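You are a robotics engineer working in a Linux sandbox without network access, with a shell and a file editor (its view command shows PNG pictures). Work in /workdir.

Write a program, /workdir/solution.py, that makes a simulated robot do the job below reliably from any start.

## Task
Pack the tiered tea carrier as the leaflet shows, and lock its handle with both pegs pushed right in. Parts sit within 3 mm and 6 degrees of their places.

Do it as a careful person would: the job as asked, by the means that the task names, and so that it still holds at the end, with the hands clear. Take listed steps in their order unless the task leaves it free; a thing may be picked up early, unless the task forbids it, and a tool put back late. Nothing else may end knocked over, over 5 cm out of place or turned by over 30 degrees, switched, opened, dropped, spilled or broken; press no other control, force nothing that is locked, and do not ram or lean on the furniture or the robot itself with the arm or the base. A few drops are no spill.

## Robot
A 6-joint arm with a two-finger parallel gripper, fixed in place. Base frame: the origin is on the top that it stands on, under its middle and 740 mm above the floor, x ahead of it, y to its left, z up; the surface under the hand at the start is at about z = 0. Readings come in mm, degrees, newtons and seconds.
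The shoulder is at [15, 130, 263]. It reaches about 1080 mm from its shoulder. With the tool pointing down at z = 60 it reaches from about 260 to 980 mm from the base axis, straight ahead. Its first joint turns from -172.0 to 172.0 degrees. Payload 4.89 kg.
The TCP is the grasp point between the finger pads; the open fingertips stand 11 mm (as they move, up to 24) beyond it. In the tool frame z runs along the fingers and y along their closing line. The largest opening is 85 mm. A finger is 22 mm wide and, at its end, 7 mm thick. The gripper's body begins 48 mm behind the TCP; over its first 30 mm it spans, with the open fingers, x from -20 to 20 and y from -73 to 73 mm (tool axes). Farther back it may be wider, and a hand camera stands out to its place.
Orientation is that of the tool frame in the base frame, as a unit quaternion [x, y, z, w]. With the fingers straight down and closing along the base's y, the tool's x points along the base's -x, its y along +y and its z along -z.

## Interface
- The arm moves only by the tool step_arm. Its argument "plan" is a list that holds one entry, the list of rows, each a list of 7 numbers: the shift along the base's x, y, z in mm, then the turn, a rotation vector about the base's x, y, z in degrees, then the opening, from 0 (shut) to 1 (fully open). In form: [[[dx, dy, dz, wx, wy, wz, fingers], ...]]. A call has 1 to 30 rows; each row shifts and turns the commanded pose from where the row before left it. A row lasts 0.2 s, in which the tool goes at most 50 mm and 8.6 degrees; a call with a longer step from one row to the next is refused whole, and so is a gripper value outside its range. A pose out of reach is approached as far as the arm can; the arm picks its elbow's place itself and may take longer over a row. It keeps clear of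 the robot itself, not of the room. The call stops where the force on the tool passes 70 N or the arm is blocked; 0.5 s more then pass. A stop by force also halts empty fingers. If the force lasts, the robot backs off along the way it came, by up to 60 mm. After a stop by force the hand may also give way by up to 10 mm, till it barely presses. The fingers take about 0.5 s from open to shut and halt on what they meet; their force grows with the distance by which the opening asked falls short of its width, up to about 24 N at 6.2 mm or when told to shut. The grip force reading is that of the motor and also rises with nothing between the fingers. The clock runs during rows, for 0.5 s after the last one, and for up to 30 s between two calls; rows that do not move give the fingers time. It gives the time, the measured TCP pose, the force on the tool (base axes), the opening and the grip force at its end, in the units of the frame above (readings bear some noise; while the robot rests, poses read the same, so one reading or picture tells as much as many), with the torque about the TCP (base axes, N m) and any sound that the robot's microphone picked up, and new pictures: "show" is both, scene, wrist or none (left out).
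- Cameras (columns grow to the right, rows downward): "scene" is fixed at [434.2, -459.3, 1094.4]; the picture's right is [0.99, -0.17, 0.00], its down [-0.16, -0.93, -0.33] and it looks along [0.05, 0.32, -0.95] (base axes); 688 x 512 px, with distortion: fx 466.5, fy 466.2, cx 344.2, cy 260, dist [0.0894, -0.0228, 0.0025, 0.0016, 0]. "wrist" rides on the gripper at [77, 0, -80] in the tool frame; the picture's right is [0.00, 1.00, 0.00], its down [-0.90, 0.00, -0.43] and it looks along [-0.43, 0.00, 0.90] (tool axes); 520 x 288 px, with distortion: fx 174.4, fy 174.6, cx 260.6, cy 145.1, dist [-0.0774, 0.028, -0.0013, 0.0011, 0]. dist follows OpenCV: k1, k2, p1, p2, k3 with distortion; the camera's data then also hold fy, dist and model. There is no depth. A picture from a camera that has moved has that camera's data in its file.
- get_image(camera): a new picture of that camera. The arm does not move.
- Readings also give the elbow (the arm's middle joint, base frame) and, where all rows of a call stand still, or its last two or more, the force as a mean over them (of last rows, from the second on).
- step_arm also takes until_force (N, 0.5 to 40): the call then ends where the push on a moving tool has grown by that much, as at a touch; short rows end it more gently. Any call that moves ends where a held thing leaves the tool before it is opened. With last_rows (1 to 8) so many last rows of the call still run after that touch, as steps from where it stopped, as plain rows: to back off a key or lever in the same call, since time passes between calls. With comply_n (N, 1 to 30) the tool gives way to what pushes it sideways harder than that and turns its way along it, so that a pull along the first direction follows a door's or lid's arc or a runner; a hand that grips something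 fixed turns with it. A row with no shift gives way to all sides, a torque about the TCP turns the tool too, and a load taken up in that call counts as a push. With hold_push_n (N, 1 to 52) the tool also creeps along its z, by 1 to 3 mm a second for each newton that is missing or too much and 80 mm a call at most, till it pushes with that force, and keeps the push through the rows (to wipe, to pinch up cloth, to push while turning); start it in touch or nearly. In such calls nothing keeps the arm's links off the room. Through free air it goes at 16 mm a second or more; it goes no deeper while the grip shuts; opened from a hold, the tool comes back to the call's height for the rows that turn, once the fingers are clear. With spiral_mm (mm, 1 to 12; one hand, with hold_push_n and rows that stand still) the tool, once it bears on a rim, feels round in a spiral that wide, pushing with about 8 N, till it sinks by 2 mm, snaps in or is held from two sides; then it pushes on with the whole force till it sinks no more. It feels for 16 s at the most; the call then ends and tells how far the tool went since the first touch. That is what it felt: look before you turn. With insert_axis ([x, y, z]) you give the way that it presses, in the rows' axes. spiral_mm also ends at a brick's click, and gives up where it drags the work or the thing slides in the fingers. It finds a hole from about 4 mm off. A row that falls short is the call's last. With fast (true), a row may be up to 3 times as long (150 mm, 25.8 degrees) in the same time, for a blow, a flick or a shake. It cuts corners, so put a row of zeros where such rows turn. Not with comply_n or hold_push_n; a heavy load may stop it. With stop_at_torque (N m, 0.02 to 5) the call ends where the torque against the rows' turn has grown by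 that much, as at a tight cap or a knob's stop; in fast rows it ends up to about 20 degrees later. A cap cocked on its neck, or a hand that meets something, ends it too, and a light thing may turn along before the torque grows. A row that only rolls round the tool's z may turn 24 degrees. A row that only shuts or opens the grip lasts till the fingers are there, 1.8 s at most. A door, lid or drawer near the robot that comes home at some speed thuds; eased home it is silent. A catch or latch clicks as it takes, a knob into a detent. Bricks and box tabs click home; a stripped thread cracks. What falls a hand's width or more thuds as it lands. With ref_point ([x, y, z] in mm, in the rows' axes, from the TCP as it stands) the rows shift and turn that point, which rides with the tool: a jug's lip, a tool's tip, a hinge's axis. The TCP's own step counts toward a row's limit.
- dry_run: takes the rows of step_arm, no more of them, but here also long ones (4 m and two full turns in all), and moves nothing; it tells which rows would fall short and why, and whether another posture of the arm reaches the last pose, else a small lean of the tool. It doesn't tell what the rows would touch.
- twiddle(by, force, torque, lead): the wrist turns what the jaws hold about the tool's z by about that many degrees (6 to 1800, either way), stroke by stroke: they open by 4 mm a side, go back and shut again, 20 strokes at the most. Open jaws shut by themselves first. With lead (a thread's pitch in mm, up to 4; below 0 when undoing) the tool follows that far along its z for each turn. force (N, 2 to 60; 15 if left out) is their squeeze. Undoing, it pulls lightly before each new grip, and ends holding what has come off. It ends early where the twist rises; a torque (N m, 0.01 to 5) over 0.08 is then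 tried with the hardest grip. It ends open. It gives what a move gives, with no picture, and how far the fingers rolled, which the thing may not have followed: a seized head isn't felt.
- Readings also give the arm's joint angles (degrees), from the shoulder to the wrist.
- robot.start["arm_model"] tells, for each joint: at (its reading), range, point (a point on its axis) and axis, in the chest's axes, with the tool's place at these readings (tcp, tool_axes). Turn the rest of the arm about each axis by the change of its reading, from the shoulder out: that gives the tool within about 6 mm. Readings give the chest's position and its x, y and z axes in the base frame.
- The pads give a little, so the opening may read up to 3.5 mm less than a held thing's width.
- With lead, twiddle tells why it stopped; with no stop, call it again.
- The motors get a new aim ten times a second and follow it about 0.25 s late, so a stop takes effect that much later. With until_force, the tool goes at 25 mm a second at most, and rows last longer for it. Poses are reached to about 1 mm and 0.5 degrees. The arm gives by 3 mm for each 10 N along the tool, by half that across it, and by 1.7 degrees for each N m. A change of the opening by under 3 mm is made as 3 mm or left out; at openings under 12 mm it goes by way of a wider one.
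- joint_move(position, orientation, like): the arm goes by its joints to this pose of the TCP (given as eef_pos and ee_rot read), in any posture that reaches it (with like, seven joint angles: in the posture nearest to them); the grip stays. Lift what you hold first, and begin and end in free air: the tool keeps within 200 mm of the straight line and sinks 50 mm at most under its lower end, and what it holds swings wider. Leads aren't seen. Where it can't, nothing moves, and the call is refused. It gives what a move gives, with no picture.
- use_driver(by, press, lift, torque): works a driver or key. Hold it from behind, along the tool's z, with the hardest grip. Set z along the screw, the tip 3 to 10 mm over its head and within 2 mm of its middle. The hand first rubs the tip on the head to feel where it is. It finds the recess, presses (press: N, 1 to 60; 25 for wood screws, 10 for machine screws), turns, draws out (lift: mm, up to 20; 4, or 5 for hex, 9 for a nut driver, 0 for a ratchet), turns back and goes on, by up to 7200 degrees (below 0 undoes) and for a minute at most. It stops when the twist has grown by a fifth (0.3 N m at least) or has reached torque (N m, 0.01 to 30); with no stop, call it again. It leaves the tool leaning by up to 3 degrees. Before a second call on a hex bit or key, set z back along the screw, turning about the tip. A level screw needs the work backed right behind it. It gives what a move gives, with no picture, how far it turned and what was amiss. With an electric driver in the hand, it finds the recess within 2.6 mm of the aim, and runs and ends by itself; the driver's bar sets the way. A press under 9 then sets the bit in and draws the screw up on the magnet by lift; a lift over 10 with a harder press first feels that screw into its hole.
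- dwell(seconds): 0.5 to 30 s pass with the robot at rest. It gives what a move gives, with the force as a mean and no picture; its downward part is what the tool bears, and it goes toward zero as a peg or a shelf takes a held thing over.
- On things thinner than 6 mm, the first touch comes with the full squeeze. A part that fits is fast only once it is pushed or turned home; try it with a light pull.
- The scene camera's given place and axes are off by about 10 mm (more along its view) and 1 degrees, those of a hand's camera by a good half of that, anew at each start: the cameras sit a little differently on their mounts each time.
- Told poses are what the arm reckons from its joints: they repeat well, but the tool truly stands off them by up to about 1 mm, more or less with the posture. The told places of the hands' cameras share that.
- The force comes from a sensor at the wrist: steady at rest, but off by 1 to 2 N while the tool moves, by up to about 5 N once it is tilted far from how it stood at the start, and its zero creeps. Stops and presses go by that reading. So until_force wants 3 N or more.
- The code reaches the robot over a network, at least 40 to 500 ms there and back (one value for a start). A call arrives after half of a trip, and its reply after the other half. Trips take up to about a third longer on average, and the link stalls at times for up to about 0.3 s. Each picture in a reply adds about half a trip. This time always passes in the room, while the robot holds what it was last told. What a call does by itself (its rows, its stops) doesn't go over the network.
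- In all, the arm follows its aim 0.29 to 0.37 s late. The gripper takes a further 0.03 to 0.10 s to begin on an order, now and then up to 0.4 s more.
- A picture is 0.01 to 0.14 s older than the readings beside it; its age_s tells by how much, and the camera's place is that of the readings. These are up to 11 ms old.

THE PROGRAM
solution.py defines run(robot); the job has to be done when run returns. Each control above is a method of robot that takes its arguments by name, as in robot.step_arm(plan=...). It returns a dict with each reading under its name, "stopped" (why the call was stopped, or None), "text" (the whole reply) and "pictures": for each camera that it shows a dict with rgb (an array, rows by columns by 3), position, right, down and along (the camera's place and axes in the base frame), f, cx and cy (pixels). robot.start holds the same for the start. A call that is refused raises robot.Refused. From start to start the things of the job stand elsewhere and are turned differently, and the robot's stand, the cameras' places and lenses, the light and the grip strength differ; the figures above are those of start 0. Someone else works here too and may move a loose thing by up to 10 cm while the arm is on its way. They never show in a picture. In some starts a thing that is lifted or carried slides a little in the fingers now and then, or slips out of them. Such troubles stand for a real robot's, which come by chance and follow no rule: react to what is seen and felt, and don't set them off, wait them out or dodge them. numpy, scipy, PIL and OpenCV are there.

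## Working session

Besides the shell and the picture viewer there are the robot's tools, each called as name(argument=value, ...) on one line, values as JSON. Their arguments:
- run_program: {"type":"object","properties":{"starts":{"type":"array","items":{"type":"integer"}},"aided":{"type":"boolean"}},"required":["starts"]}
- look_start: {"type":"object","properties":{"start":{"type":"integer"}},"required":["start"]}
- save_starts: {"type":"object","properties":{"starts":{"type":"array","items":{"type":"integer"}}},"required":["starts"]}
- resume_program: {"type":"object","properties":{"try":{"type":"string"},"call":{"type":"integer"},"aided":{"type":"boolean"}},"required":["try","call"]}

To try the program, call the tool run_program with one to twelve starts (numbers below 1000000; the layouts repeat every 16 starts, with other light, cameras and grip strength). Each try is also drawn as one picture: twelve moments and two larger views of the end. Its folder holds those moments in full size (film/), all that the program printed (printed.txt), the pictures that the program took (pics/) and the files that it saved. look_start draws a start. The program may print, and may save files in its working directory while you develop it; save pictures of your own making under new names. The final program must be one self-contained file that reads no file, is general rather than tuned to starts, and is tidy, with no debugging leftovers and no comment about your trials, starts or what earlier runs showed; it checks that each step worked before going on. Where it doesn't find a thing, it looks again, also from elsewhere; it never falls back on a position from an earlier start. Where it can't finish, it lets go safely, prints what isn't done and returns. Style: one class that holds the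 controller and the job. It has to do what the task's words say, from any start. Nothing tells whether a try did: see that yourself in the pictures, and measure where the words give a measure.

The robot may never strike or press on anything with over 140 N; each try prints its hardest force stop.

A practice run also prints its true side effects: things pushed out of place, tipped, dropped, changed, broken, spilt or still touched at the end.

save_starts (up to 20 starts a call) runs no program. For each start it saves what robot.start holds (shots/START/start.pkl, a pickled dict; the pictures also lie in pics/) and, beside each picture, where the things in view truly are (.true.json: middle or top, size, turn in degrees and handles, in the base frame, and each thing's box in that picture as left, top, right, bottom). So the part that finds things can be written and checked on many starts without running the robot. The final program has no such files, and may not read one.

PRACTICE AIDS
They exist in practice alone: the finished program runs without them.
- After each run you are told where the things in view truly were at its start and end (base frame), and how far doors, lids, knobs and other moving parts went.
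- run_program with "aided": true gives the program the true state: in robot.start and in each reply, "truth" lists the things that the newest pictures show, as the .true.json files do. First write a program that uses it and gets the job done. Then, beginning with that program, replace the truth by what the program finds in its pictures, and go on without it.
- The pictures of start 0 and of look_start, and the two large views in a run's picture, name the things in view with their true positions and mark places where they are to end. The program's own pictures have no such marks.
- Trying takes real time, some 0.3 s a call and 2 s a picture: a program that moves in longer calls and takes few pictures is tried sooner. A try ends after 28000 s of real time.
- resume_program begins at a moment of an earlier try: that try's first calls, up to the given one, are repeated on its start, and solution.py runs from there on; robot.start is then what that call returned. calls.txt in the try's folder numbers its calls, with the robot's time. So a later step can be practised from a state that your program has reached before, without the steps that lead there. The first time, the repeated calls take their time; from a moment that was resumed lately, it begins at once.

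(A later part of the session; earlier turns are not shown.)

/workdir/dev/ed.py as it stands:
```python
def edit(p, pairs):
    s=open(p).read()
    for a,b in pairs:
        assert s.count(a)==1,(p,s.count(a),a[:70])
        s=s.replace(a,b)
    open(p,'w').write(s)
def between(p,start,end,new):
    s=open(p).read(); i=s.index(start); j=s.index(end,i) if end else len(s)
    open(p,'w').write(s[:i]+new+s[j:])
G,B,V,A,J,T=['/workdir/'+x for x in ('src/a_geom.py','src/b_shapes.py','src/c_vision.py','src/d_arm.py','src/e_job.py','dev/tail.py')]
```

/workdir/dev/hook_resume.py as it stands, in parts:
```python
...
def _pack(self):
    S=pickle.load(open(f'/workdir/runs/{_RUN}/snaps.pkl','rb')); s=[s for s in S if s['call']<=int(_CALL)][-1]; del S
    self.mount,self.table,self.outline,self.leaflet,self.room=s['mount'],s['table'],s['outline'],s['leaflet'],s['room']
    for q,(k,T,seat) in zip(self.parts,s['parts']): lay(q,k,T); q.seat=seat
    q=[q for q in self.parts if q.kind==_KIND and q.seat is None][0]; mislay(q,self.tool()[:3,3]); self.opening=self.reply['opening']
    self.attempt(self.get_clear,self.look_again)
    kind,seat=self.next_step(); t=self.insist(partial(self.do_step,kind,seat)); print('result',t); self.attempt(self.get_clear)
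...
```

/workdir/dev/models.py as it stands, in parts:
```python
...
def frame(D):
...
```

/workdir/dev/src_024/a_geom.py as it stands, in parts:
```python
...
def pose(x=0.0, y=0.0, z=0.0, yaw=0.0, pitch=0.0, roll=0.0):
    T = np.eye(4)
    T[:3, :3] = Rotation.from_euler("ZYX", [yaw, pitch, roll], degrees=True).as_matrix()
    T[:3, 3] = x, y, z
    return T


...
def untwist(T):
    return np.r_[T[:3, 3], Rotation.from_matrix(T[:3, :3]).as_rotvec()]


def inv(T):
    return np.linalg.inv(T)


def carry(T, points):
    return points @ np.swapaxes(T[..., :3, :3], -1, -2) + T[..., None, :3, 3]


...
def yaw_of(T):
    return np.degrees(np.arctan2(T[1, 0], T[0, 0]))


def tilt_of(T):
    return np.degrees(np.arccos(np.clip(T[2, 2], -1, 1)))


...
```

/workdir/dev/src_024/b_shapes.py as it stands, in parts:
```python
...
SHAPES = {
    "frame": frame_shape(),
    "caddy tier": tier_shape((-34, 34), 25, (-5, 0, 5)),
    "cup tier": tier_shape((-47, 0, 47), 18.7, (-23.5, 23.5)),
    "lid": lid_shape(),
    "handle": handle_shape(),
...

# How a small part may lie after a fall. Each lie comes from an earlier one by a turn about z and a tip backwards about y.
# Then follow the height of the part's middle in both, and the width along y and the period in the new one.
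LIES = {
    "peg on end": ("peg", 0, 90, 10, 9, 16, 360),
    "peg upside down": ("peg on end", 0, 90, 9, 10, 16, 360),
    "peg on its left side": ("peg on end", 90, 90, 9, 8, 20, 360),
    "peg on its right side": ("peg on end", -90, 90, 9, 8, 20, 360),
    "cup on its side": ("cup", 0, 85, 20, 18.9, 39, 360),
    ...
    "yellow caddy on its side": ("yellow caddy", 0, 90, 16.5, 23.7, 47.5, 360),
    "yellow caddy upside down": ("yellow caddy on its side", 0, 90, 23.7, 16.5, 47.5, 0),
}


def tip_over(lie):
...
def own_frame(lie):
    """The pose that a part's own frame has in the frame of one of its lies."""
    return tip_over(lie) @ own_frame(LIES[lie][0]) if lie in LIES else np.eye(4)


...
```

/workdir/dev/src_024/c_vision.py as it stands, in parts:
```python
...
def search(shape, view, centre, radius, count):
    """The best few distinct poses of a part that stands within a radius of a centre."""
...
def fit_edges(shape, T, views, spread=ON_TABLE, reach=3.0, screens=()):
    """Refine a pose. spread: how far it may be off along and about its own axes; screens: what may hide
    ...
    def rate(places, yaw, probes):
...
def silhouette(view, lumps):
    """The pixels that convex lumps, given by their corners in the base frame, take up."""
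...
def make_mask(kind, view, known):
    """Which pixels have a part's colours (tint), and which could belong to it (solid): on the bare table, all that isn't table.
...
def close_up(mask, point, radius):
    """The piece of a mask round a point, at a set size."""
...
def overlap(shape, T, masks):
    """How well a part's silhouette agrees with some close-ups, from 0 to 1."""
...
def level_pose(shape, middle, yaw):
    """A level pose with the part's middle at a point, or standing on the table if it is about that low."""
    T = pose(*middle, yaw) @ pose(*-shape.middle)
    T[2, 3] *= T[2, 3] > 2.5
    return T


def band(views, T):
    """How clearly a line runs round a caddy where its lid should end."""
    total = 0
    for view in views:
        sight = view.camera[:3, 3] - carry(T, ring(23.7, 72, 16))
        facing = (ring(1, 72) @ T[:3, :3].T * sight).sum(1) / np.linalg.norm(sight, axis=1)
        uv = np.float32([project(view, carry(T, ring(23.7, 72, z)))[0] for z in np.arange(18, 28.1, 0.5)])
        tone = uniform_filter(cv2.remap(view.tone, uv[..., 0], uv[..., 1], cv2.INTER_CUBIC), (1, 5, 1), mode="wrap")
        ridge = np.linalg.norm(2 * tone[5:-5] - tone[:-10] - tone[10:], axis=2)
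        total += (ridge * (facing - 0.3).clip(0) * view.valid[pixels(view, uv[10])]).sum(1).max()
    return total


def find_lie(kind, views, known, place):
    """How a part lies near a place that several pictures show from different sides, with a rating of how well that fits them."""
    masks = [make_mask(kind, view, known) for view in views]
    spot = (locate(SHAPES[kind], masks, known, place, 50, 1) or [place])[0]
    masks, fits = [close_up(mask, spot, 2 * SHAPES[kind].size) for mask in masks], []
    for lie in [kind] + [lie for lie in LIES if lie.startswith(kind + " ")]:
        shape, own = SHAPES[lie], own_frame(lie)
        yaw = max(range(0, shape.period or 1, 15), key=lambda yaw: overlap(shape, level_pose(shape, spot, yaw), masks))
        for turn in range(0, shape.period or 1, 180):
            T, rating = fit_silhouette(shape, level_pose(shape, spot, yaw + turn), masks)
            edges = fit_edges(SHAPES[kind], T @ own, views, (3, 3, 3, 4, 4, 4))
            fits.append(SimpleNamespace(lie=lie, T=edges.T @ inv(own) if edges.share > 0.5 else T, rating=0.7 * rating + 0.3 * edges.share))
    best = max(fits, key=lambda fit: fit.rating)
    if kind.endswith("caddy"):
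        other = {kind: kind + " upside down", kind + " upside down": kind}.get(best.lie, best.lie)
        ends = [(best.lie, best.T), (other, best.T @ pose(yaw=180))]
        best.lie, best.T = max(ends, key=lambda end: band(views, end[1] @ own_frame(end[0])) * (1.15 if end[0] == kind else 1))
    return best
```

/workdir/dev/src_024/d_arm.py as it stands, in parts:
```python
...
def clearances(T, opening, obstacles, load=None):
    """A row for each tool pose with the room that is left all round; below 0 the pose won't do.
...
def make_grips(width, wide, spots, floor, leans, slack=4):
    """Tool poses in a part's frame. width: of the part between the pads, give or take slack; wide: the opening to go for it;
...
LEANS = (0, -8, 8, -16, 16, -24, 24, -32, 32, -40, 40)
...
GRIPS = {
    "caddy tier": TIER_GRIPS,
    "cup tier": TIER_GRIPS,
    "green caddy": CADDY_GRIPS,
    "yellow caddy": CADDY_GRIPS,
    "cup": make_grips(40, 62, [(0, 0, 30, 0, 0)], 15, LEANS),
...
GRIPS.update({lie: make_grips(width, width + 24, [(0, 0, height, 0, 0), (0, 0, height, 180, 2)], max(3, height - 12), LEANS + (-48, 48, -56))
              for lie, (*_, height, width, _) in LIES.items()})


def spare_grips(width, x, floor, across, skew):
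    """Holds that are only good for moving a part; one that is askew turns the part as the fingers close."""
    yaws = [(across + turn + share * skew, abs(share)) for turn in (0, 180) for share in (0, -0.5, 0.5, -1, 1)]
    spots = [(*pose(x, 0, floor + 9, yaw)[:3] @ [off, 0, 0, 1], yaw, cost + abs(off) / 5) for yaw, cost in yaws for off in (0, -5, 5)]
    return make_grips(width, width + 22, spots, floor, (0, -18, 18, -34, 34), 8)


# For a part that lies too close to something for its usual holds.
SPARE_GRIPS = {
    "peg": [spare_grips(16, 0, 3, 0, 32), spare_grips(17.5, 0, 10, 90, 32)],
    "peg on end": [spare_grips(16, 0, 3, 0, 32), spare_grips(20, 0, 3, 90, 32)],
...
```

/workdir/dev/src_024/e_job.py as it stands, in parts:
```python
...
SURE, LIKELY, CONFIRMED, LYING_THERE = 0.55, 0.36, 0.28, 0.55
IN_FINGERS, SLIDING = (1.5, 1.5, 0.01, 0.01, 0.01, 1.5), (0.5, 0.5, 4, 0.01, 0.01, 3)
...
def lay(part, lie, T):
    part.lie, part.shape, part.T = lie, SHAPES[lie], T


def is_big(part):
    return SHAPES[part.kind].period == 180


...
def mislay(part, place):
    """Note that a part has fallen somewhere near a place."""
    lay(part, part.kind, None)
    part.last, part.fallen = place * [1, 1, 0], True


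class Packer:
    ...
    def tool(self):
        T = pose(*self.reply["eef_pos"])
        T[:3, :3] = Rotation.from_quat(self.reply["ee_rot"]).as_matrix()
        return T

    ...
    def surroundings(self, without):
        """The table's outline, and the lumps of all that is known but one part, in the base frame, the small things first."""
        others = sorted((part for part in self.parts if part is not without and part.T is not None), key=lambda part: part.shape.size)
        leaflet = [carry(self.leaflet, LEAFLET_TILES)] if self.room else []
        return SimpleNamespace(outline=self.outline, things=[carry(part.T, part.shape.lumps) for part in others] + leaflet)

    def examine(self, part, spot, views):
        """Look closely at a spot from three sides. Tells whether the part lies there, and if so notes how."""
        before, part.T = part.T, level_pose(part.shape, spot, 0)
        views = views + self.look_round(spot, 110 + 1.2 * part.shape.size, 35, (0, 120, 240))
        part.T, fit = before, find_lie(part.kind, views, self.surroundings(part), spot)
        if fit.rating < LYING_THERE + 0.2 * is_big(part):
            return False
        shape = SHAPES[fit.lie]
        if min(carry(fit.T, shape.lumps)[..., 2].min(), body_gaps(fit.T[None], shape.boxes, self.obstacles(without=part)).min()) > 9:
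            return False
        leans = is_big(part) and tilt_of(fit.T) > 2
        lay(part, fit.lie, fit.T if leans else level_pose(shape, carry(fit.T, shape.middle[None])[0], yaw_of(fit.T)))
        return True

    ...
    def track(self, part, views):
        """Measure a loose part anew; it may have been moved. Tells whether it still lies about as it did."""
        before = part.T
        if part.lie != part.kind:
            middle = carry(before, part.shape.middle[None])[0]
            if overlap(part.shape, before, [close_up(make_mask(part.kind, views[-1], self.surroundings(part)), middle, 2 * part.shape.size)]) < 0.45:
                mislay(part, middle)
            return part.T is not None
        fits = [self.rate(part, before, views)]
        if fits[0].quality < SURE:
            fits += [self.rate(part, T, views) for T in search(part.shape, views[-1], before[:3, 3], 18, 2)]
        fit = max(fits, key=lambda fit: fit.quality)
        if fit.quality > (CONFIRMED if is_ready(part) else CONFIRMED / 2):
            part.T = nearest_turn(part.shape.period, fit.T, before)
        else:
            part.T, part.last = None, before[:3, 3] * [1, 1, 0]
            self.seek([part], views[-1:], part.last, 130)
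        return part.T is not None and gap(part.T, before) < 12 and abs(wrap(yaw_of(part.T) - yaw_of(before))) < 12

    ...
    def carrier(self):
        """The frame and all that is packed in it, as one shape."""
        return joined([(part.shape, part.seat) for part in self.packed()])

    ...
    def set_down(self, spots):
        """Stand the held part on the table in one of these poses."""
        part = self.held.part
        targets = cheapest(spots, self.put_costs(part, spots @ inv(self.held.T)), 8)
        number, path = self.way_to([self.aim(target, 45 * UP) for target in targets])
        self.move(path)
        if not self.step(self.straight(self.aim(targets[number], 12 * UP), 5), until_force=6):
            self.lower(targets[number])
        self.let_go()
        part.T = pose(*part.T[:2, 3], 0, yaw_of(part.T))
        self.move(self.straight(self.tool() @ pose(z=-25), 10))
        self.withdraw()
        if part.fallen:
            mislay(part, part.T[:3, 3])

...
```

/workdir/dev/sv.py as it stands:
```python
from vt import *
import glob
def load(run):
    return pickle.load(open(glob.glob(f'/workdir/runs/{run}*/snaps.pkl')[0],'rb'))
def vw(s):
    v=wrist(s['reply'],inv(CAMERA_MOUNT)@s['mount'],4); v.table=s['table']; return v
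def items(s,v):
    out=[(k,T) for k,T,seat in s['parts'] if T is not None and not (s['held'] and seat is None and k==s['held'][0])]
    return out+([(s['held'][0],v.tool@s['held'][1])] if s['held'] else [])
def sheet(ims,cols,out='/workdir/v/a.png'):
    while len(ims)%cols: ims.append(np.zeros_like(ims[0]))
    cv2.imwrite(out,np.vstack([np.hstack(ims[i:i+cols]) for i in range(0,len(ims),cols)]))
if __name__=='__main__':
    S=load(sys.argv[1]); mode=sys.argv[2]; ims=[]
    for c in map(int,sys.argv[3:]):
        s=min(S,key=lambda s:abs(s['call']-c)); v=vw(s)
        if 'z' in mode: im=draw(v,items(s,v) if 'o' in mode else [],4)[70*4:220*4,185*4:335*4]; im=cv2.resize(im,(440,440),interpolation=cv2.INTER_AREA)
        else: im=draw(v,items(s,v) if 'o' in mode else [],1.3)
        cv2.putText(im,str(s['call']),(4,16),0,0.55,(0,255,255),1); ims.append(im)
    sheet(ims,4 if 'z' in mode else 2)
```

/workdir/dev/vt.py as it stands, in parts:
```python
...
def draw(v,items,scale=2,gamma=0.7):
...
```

View /workdir/v/a.png

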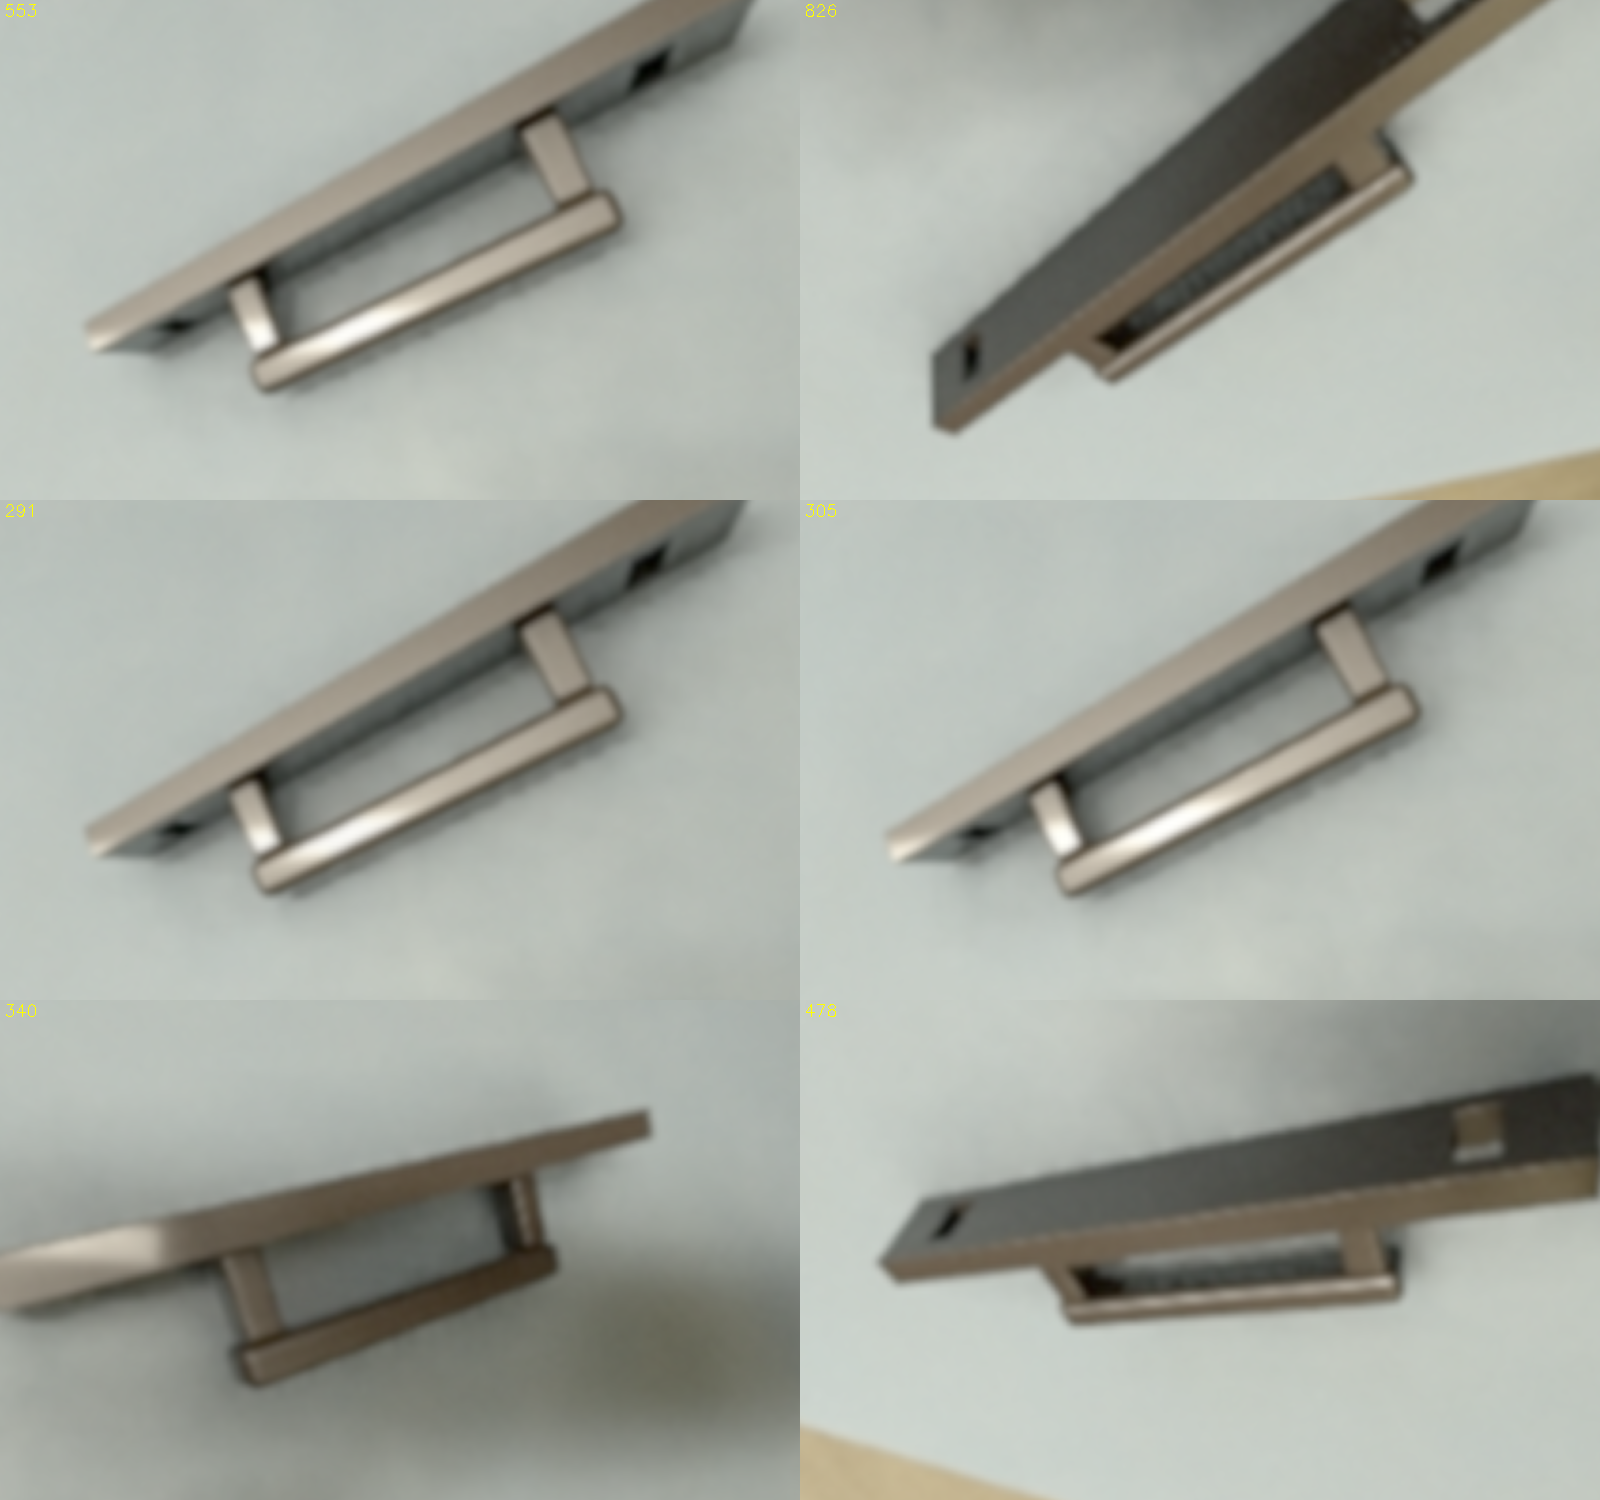

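```bash
cd /workdir && cat > /tmp/e.py <<'EOF'
exec(open('/workdir/dev/ed.py').read())
edit(B,[("""# How a small part may lie after a fall. Each lie comes""","""# How a part may lie after a fall. Each lie comes"""),
("""    "yellow caddy upside down": ("yellow caddy on its side", 0, 90, 23.7, 16.5, 47.5, 0),
""","""    "yellow caddy upside down": ("yellow caddy on its side", 0, 90, 23.7, 16.5, 47.5, 0),
    "handle on its edge": ("handle", 90, 27, 26, 31.3, 228, 360),
    "handle on its side": ("handle on its edge", 0, 75.7, 31.3, 14.5, 228, 360),
""")])
edit(A,[("""              for lie, (*_, height, width, _) in LIES.items()})

""","""              for lie, (*_, height, width, _) in LIES.items()})


def seen_from(T, grips):
    return SimpleNamespace(**{**vars(grips), "poses": T @ grips.poses})


# A handle on its side is taken with one finger under its bar. Let go on its edge, it falls upright.
GRIPS["handle on its edge"] = seen_from(own_frame("handle on its edge"), GRIPS["handle"])
GRIPS["handle on its side"] = seen_from(own_frame("handle on its side") @ pose(z=45, roll=90), make_grips(
    14, 28, [(x, 0, 3, yaw, abs(x) / 20) for x in (0, -22, 22) for yaw in (0, 180)], -3, LEANS[:7]))

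""")])
edit(J,[("    return SHAPES[part.kind].period == 180","    return part.shape.period == 180"),
("self.tool() @ pose(z=-25), 10","self.tool() @ pose(z=-45), 10")])
EOF
python3 /tmp/e.py && cd dev && export OMP_NUM_THREADS=1 OPENBLAS_NUM_THREADS=1 && cat > t45.py <<'EOF'
from sv import *
exec(open('/workdir/src/e_job.py').read())
for lie in ('handle on its edge','handle on its side'):
    print(lie,SHAPES[lie].lumps[...,2].min().round(1),SHAPES[lie].middle.round(1))
S=load('026_start45')
def mk(s):
    p=Packer(SimpleNamespace(start=s['reply'])); p.mount,p.table,p.outline,p.leaflet,p.room=s['mount'],s['table'],s['outline'],s['leaflet'],s['room']
    for q,(k,T,seat) in zip(p.parts,s['parts']): lay(q,k,T); q.seat=seat
    return p
ex=[i for i,s in enumerate(S) if 'examine' in s]
for i in ex[:22]:
    kind,n,place,_=S[i]['examine']
    if np.linalg.norm(place[:2]-[484,-62])>120: continue
    p=mk(S[i]); part=[q for q in p.parts if q.kind=='handle'][0]
    views=[vw(s) for s in S[i-2:i+1]]
    t=time.time(); f=find_lie('handle',views,p.surroundings(part),place)
    O=f.T@own_frame(f.lie)
    print(S[i]['call'],place.round(),f.lie,round(f.rating,2),carry(O,np.array([[0,0,26.]])).round(1),round(yaw_of(O)),round(tilt_of(O),1),round(tilt_of(f.T),1),round(time.time()-t,1))
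    last=(p,part,f)
p,part,f=last
lay(part,f.lie,level_pose(SHAPES[f.lie],carry(f.T,SHAPES[f.lie].middle[None])[0],yaw_of(f.T)))
g=GRIPS[f.lie]
c=clearances(part.T@g.poses,g.wide,[(part.shape.boxes,part.T,0.3)])
print(c.min(1).round(1)[:14],c.argmin(1)[:14],c.shape)
print(c[0].round(1))
EOF
python3 t45.py
```

```text
handle on its edge -0.0 [ 4.5  0.  28.8]
handle on its side 0.0 [ 1.2  0.  18.9]
191 [470. -52.   0.] handle on its side 0.66 [[484.6 -61.6  14.7]] 21 101.4 1.3 5.9
229 [480. -45.   0.] handle on its side 0.51 [[483.8 -59.4  18.6]] 21 88.8 13.9 5.8
266 [481. -71.   0.] handle on its side 0.64 [[484.6 -61.7  14.6]] 21 102.0 0.7 5.6
291 [521. -71.   0.] handle on its side 0.65 [[484.1 -62.1  14.5]] 21 102.3 0.4 4.0
305 [517. -76.   0.] handle on its side 0.55 [[484.9 -62.3  17.6]] 20 112.1 9.4 4.3
342 [456. -67.   0.] handle on its side 0.68 [[484.3 -61.9  14.3]] 21 102.4 0.3 3.8
397 [481. -71.   0.] handle on its side 0.64 [[484.9 -62.1  14.1]] 21 102.2 0.5 4.2
437 [470. -52.   0.] handle on its side 0.66 [[484.4 -61.4  14.7]] 20 101.4 1.3 4.5
478 [481. -44.   0.] handle on its side 0.55 [[483.5 -59.7  16.7]] 21 93.0 9.7 4.4
529 [481. -71.   0.] handle on its side 0.64 [[484.6 -61.7  14.4]] 21 102.1 0.6 3.9
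[2. 2. 2. 2. 2. 2. 2. 2. 2. 2. 2. 2. 2. 2.] [22 22 22 22 22 22 22 22 22 22 22 22 22 22] (42, 25)
[440.1 354.7 380.4 711.3 224.6 931.3 549.9 239.3  47.1 272.7 165.4  88.7
 264.6 241.5 119.7 164.7 138.  267.6 467.2 258.4  84.8 244.4   2.    2.2
 126.8]
```

```bash
cd /workdir/dev && export OMP_NUM_THREADS=1 OPENBLAS_NUM_THREADS=1 && cat > t46.py <<'EOF'
from sv import *
exec(open('/workdir/src/e_job.py').read())
def mk(s):
    p=Packer(SimpleNamespace(start=s['reply'])); p.mount,p.table,p.outline,p.leaflet,p.room=s['mount'],s['table'],s['outline'],s['leaflet'],s['room']
    for q,(k,T,seat) in zip(p.parts,s['parts']): lay(q,k,T); q.seat=seat
    return p
if __name__=='__main__':
    S=load('026_start45'); ims=[]
    for call in (191,229,362):
        i=[i for i,s in enumerate(S) if 'examine' in s and s['call']==call][0]
        kind,n,place,_=S[i]['examine']
        p=mk(S[i]); part=[q for q in p.parts if q.kind=='handle'][0]
        views=[vw(s) for s in S[i-2:i+1]]
        f=find_lie('handle',views,p.surroundings(part),place)
        masks=[close_up(make_mask('handle',v,p.surroundings(part)),place,2*SHAPES['handle'].size) for v in views]
        print(call,f.lie,round(f.rating,2),round(overlap(SHAPES[f.lie],f.T,masks),2),round(fit_edges(SHAPES['handle'],f.T@own_frame(f.lie),views,(.01,)*6).share,2),SHAPES['handle'].size)
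        for m in masks:
            im=np.dstack([m.solid*255,silhouette(m,carry(f.T,SHAPES[f.lie].lumps))*200,(1-m.valid)*120]).astype(np.uint8)
            ims.append(cv2.resize(im,None,fx=2.5,fy=2.5,interpolation=cv2.INTER_NEAREST))
    sheet(ims,3)
EOF
python3 t46.py
```

```text
191 handle on its side 0.66 0.58 0.82 118.30469136936202
229 handle on its side 0.51 0.54 0.42 118.30469136936202
362 handle on its edge 0.66 0.91 0.01 118.30469136936202
```

View /workdir/v/a.png

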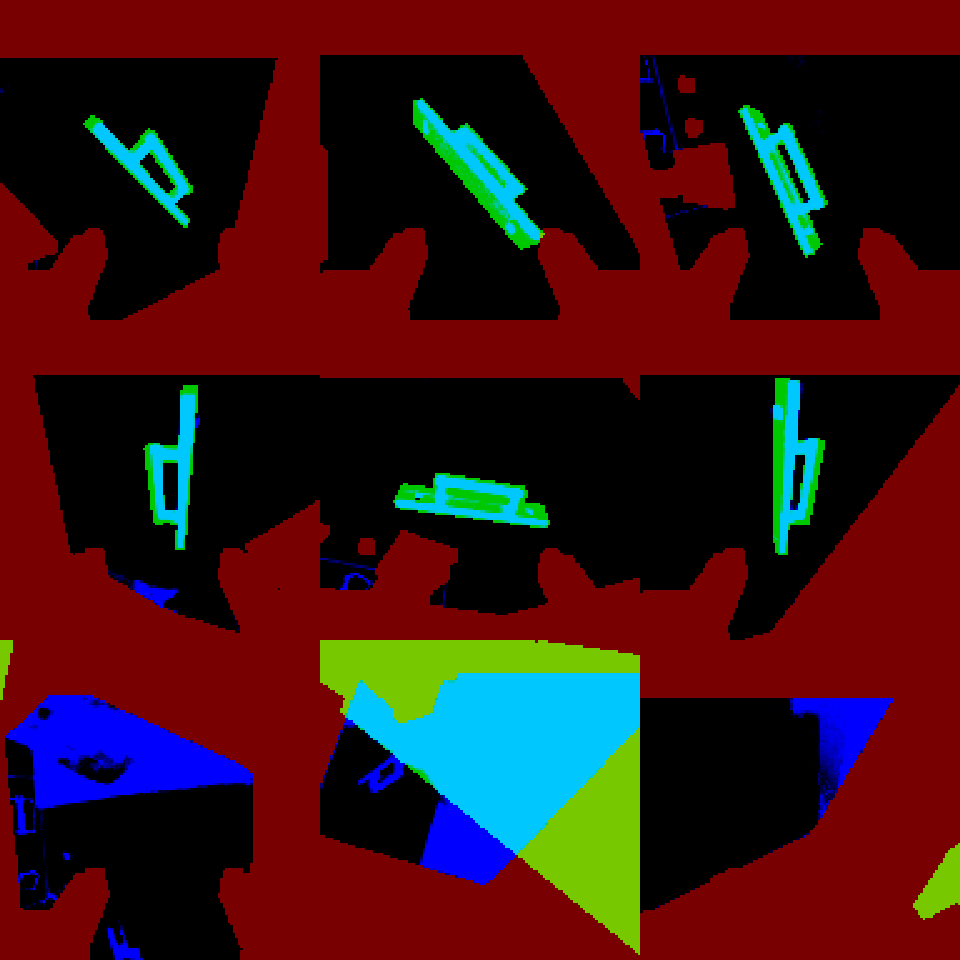

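```bash
cd /workdir && cat > /tmp/e.py <<'EOF'
exec(open('/workdir/dev/ed.py').read())
edit(V,[("""            edges = fit_edges(SHAPES[kind], T @ own, views, (3, 3, 3, 4, 4, 4))
            fits.append(SimpleNamespace(lie=lie, T=edges.T @ inv(own) if edges.share > 0.5 else T, rating=0.7 * rating + 0.3 * edges.share))
""","""            starts = [T, levelled(shape, T)] if big else [T]
            edges = max((fit_edges(SHAPES[kind], start @ own, views, (3, 3, 3, 4, 4, 4)) for start in starts), key=lambda fit: fit.share)
            rating += (edges.share - rating) * (0.6 if big else 0.3)
            fits.append(SimpleNamespace(lie=lie, T=edges.T @ inv(own) if edges.share > 0.5 else T, rating=rating))
"""),
("""    masks, fits = [close_up(mask, spot, 2 * SHAPES[kind].size) for mask in masks], []
""","""    masks, fits, big = [close_up(mask, spot, 2 * SHAPES[kind].size) for mask in masks], [], SHAPES[kind].period == 180
"""),
("""def band(views, T):""","""def levelled(shape, T):
    return level_pose(shape, carry(T, shape.middle[None])[0], yaw_of(T))


def band(views, T):""")])
edit(J,[("fit.rating < LYING_THERE + 0.2 * is_big(part)","fit.rating < LYING_THERE"),
("fit.T if leans else level_pose(shape, carry(fit.T, shape.middle[None])[0], yaw_of(fit.T))","fit.T if leans else levelled(shape, fit.T)"),
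("""            if overlap(part.shape, before, [close_up(make_mask(part.kind, views[-1], self.surroundings(part)), middle, 2 * part.shape.size)]) < 0.45:
                mislay(part, middle)
""","""            mask = close_up(make_mask(part.kind, views[-1], self.surroundings(part)), middle, 2 * part.shape.size)
            edges = fit_edges(SHAPES[part.kind], before @ own_frame(part.lie), views, (0.5,) * 6)
            if overlap(part.shape, before, [mask]) < 0.45 and edges.share < 0.5:
                mislay(part, middle)
""")])
EOF
python3 /tmp/e.py && cd dev && export OMP_NUM_THREADS=1 OPENBLAS_NUM_THREADS=1 && python3 t45.py | head -12 && cat > t47.py <<'EOF'
from t46 import *
import glob
# all earlier examinations of big parts, with the truth beside
for f in sorted(glob.glob('/workdir/runs/0[12]*_start*/log.txt')):
    txt=open(f).read()
    if not any('EXAM '+k in txt for k in ('handle','lid','caddy tier','cup tier')) or '026_start45' in f: continue
    try: S=pickle.load(open(f.replace('log.txt','snaps.pkl'),'rb'))
    except Exception: continue
    n=0
    for i,s in enumerate(S):
        if 'examine' in s and SHAPES[s['examine'][0]].period==180 and n<3 and 'outline' in s:
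            n+=1; kind,k,place,t=s['examine']; p=mk(s); part=[q for q in p.parts if q.kind==kind][0]
            fit=find_lie(kind,[vw(x) for x in S[i-2:i+1]],p.surroundings(part),place); O=fit.T@own_frame(fit.lie)
            old=[l for l in txt.split('\n') if l.startswith(f"[{s['call']}]  EXAM")]
            print(f.split('/')[3],s['call'],fit.lie,f'{fit.rating:.2f}',old and old[0].split(' r0')[1][:3],'tilt',round(tilt_of(O)),t and (t['tilt'],(carry(O,SHAPES[kind].middle[None])[0]-t['centre']).round().tolist()),flush=True)
    del S
EOF
timeout 560 python3 t47.py
```

```text
handle on its edge -0.0 [ 4.5  0.  28.8]
handle on its side 0.0 [ 1.2  0.  18.9]
191 [470. -52.   0.] handle on its side 0.73 [[484.6 -61.6  14.7]] 21 101.4 1.3 12.3
229 [480. -45.   0.] handle on its side 0.76 [[484.7 -62.3  14.4]] 20 102.2 0.5 10.1
266 [481. -71.   0.] handle on its side 0.75 [[484.6 -61.7  14.6]] 21 102.0 0.7 11.2
291 [521. -71.   0.] handle on its side 0.72 [[484.1 -62.1  14.5]] 21 102.3 0.4 10.1
305 [517. -76.   0.] handle on its side 0.72 [[484.1 -62.1  14.7]] 21 102.1 0.6 11.2
342 [456. -67.   0.] handle on its side 0.75 [[484.3 -61.9  14.3]] 21 102.4 0.3 9.7
397 [481. -71.   0.] handle on its side 0.76 [[484.9 -62.1  14.1]] 21 102.2 0.5 9.7
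437 [470. -52.   0.] handle on its side 0.66 [[484.4 -61.4  14.7]] 20 101.4 1.3 7.9
478 [481. -44.   0.] handle on its side 0.71 [[484.2 -62.2  14. ]] 20 101.6 1.1 8.2
529 [481. -71.   0.] handle on its side 0.75 [[484.6 -61.7  14.4]] 21 102.1 0.6 8.6
020_start0 142 handle 0.84 .83 tilt 0 (0, [-0.0, 0.0, -0.0])Traceback (most recent call last):
  File "/workdir/dev/t47.py", line 15, in <module>
    print(f.split('/')[3],s['call'],fit.lie,f'{fit.rating:.2f}',old and old[0].split(' r0')[1][:3],'tilt',round(tilt_of(O)),t and (t['tilt'],(carry(O,SHAPES[kind].middle[None])[0]-t['centre']).round().tolist()),flush=True)
                                                                        ~~~~~~~~~~~~~~~~~~~^^^
IndexError: list index out of range
```

```bash
cd /workdir/dev && export OMP_NUM_THREADS=1 OPENBLAS_NUM_THREADS=1 && sed -i "s/old and old\[0\].split(' r0')\[1\]\[:3\]/old and re.findall(r' r(-?[01]\\\\.\\\\d+)',old[0])/; s/^import glob/import glob,re/" t47.py && timeout 570 python3 t47.py
```

```text
020_start0 142 handle 0.84 ['0.83'] tilt 0 (0, [-0.0, 0.0, -0.0])
022_start52 125 cup tier 0.14 [] tilt 1 (27, [302.0, -0.0, -83.0])
022_start52 137 cup tier 0.83 [] tilt 27 (27, [0.0, -0.0, -3.0])
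022_start52 181 cup tier 0.28 [] tilt 17 (27, [366.0, 62.0, -7.0])
023_start52 14 cup tier 0.28 ['0.46'] tilt 13 (27, [-18.0, 9.0, 14.0])
023_start52 20 cup tier 0.34 ['0.45'] tilt 29 (27, [-26.0, 0.0, -3.0])
023_start52 26 cup tier 0.37 ['0.49'] tilt 31 (27, [-27.0, -1.0, -4.0])
024_start52 14 cup tier 0.27 ['0.44'] tilt 13 (27, [-13.0, 4.0, 15.0])
024_start52 20 cup tier 0.27 ['0.45'] tilt 13 (27, [-15.0, 8.0, 15.0])
024_start52 26 cup tier 0.34 ['0.48'] tilt 27 (27, [-29.0, -2.0, -0.0])
026_start46 204 handle on its edge 0.54 ['0.54'] tilt 1 None
026_start46 211 handle 0.53 ['0.54'] tilt 1 None
026_start48 52 caddy tier 0.88 ['0.91'] tilt 13 None
```

```bash
cd /workdir && cat > /tmp/e.py <<'EOF'
exec(open('/workdir/dev/ed.py').read())
edit(V,[("    best = max(fits, key=lambda fit: fit.rating)\n","    best = max(fits, key=lambda fit: fit.rating + 0.05 * (big and fit.lie == kind))\n")])
EOF
python3 /tmp/e.py && cd dev && export OMP_NUM_THREADS=1 OPENBLAS_NUM_THREADS=1 && cat > t48.py <<'EOF'
from t46 import *
S=load('026_start46'); ims=[]
for call in (190,192,216):
    s=[s for s in S if s['call']==call][0]; p=mk(s); v=vw(s); part=[q for q in p.parts if q.kind=='handle'][0]
    T=part.T if part.T is not None else None
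    f=p.rate(part,T,[v]); print(call,untwist(inv(p.frame.T)@T).round(1),round(f.quality,2),round(f.share,2),round(f.count),untwist(inv(p.frame.T)@f.T).round(2))
    ims.append(draw(v,[('handle',f.T)],1.5))
S=load('026_start45')
for call in (170,171,173):
    s=[s for s in S if s['call']==call][-1]; p=mk(s); v=vw(s); part=[q for q in p.parts if q.kind=='handle'][0]
    f=p.rate(part,part.T,[v]); print(call,round(f.quality,2),round(f.share,2),round(f.count))
    ims.append(draw(v,[('handle',f.T)],1.5))
sheet(ims,2)
EOF
python3 t48.py
```

```text
190 [  0.6  -0.5 139.9  -0.   -0.   -3.1] 0.76 0.96 209 [ 5.0000e-01 -5.3000e-01  1.4136e+02 -3.0000e-02 -1.0000e-02 -3.1400e+00]
192 [  0.7  -0.2 141.2  -0.   -0.   -3.1] 0.2 0.65 196 [ 7.8000e-01  6.8000e-01  1.3963e+02 -1.0000e-02 -1.0000e-02 -3.1300e+00]
216 [ -0.2   1.2 139.1  -0.    0.    0. ] 0.64 0.94 215 [-2.0000e-01 -5.3000e-01  1.3904e+02  1.0000e-02 -1.0000e-02 -0.0000e+00]
170 0.49 0.74 218
171 0.39 0.5 221
173 0.0 0.0 0
```

View /workdir/v/a.png

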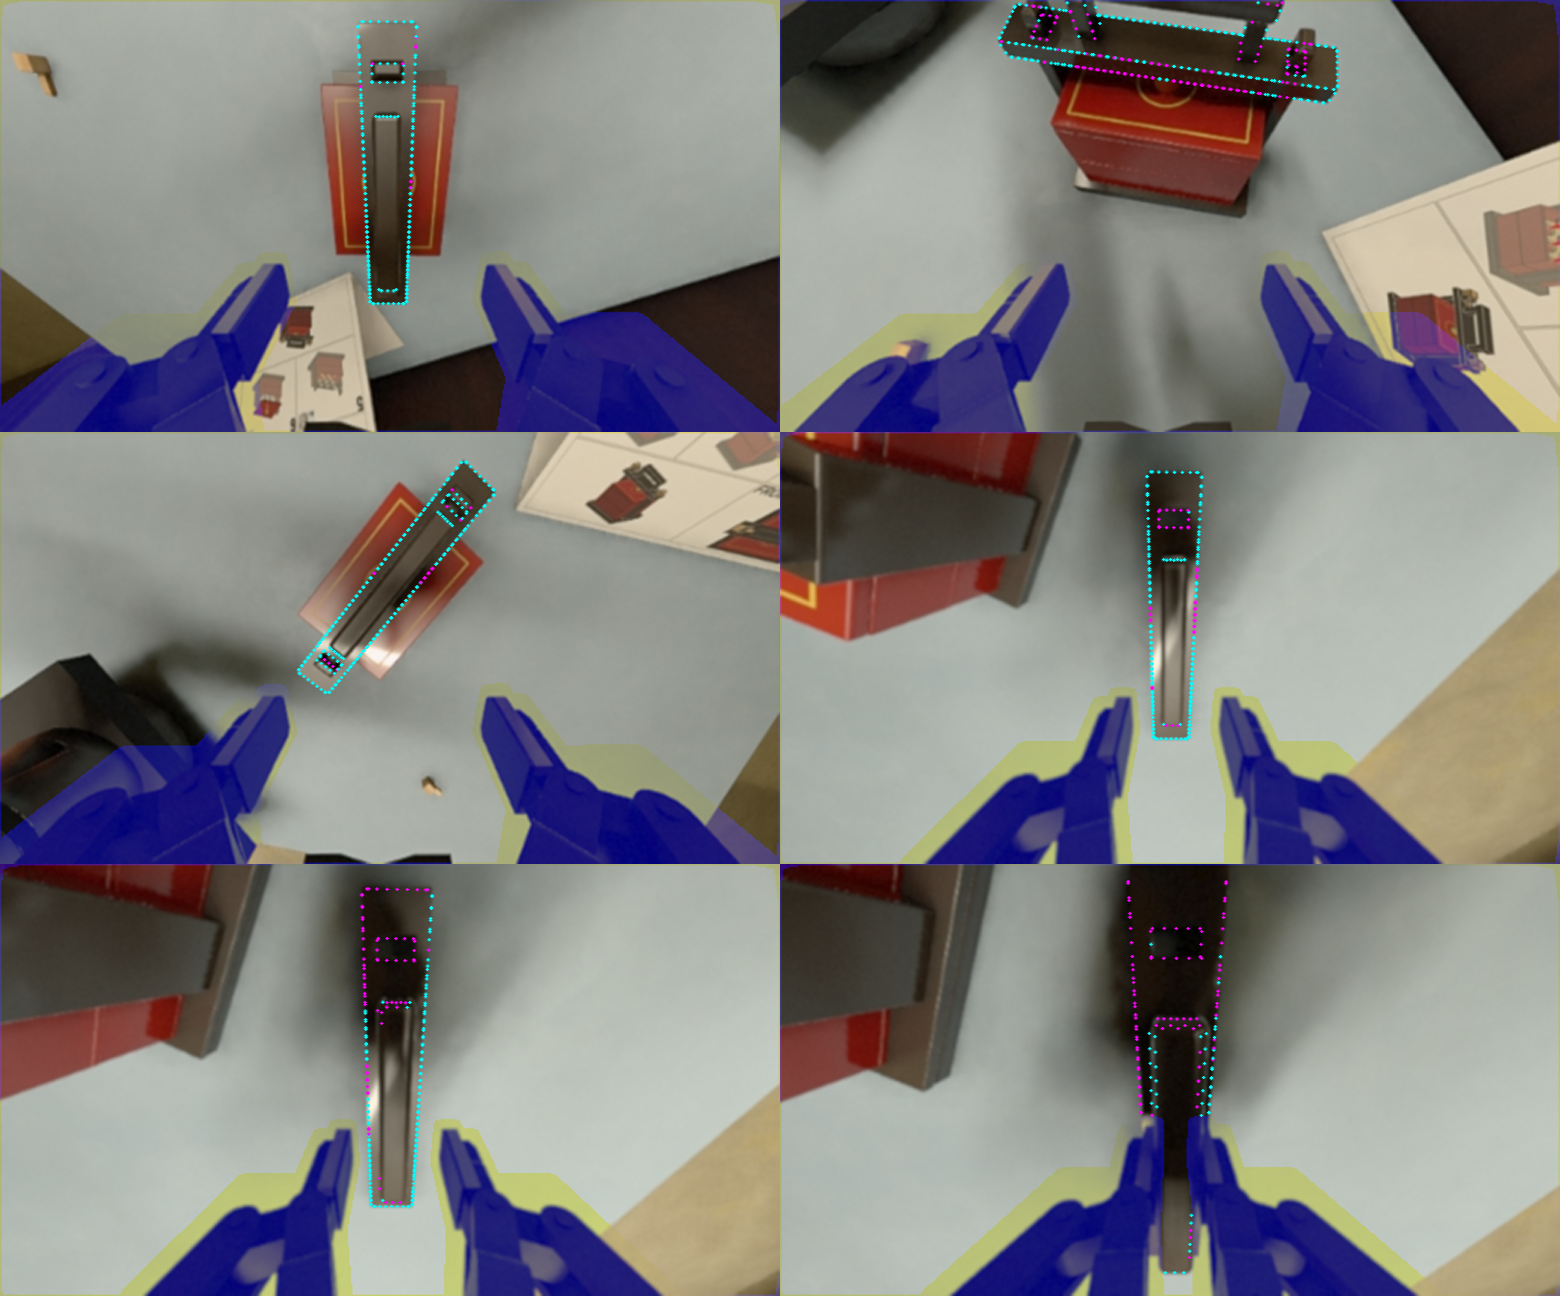

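```bash
cd /workdir/dev && export OMP_NUM_THREADS=1 OPENBLAS_NUM_THREADS=1 && cat > t49.py <<'EOF'
from t46 import *
import glob,re,collections
D=collections.defaultdict(list)
for f in sorted(glob.glob('/workdir/runs/02[16]_start*/log.txt')):
    run=f.split('/')[3]; kind=None
    for l in open(f):
        c=l.split(']')[0][1:]
        if m:=re.search(r'GRASP ([a-z ]+) [\d.]+ \(',l): kind=m[1]
        if m:=re.search(r'closed .* ([\d.]+)/(\d+)',l): D['closed '+kind].append((float(m[1]),run[-2:],c))
        if m:=re.search(r'track ([a-z ]+) True .*\) ([\d.]+)$',l): D['track '+m[1]].append((float(m[2]),run[-2:],c))
        if m:=re.search(r'SEAT ([a-z ]+) .* ([\d.]+)$',l): D['seat '+m[1]].append((float(m[2]),run[-2:],c))
        if m:=re.search(r'carrier .* (True|False) ([\d.]+)/(\d+)',l): D['carrier '+str(kind)].append((float(m[2]),run[-2:],c))
    S=pickle.load(open(f.replace('log.txt','snaps.pkl'),'rb'))
    for s in S:
        if s['held'] and s['held'][3] is not None:
            p=mk(s); v=vw(s); k=s['held'][0]; screens=[(p.carrier().boxes,p.frame.T)]
            before=v.tool@s['held'][3]
            sh=max(fit_edges(SHAPES[k],before@pose(z=-sl,yaw=t),[v],SLIDING,2.5,screens).share for sl in (0,3,6) for t in ((0,-4,4) if k=='lid' else (0,)))
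            D['held '+k].append((round(sh,2),run[-2:],s['call']))
for k in sorted(D): v=sorted(D[k]); print(k,len(v),'med',v[len(v)//2][0],' '.join(f'{a}@{b}:{c}' for a,b,c in v[:4]))
EOF
timeout 570 python3 t49.py
```

```text
carrier caddy tier 92 med 0.78 0.22@44:39 0.26@58:40 0.34@60:37 0.49@38:40
carrier cup 223 med 0.83 0.41@58:112 0.45@43:155 0.52@58:146 0.55@33:141
carrier cup tier 106 med 0.86 0.0@33:88 0.0@40:86 0.0@43:101 0.0@44:87
carrier green caddy 73 med 0.84 0.46@34:58 0.57@45:58 0.6@33:56 0.64@33:61
carrier handle 76 med 0.86 0.62@35:190 0.67@35:178 0.67@39:190 0.67@39:193
carrier lid 105 med 0.78 0.29@58:176 0.4@32:169 0.4@37:156 0.5@33:154
carrier peg 194 med 0.72 0.37@53:205 0.38@53:210 0.5@37:223 0.5@37:226
carrier yellow caddy 72 med 0.83 0.33@59:99 0.35@38:75 0.36@42:88 0.5@58:76
closed caddy tier 27 med 0.65 0.42@55:29 0.42@58:30 0.48@37:30 0.52@39:28
closed cup tier 25 med 0.73 0.43@45:86 0.48@43:98 0.51@33:85 0.51@38:98
closed handle 26 med 0.62 0.33@45:173 0.5@55:170 0.51@39:187 0.51@47:179
closed lid 29 med 0.82 0.46@36:158 0.54@41:275 0.64@38:167 0.69@34:157
held caddy tier 112 med 0.86 0.48@41:39 0.48@58:40 0.51@58:34 0.51@58:34
held cup tier 131 med 0.9 0.51@47:88 0.56@58:86 0.62@33:85 0.67@43:98
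held handle 78 med 0.71 0.32@45:173 0.49@33:205 0.52@39:187 0.53@51:175
held lid 136 med 0.87 0.34@41:255 0.65@33:165 0.65@51:165 0.67@60:157
seat caddy tier 24 med 0.9 0.78@58:45 0.82@55:42 0.84@47:45 0.84@51:47
seat cup 73 med 0.83 0.46@44:113 0.57@47:153 0.61@32:114 0.62@51:153
seat cup tier 24 med 0.92 0.84@44:97 0.84@60:95 0.85@58:100 0.86@55:95
seat green caddy 24 med 0.92 0.61@55:60 0.63@39:59 0.71@33:61 0.85@37:61
seat handle 24 med 0.87 0.66@58:203 0.7@51:186 0.75@53:196 0.76@38:197
seat lid 24 med 0.95 0.81@46:173 0.83@44:164 0.85@60:162 0.89@33:197
seat yellow caddy 24 med 0.9 0.73@36:79 0.75@58:81 0.76@37:79 0.84@41:134
track caddy tier 54 med 0.8 0.42@39:25 0.43@55:26 0.43@55:27 0.47@39:26
track cup 150 med 0.81 0.38@59:124 0.38@59:125 0.46@32:117 0.51@53:124
track cup tier 50 med 0.59 0.37@47:86 0.4@47:85 0.44@34:82 0.44@59:107
track green caddy 54 med 0.8 0.5@47:49 0.52@47:48 0.55@38:48 0.55@44:46
track handle 53 med 0.63 0.38@53:181 0.42@53:182 0.43@61:166 0.45@45:171
track lid 63 med 0.68 0.33@45:152 0.43@61:148 0.47@36:155 0.48@36:156
track peg 103 med 0.75 0.46@58:206 0.49@58:207 0.5@53:226 0.52@48:38
track yellow caddy 51 med 0.79 0.57@48:90 0.6@48:91 0.64@41:86 0.64@44:65
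```

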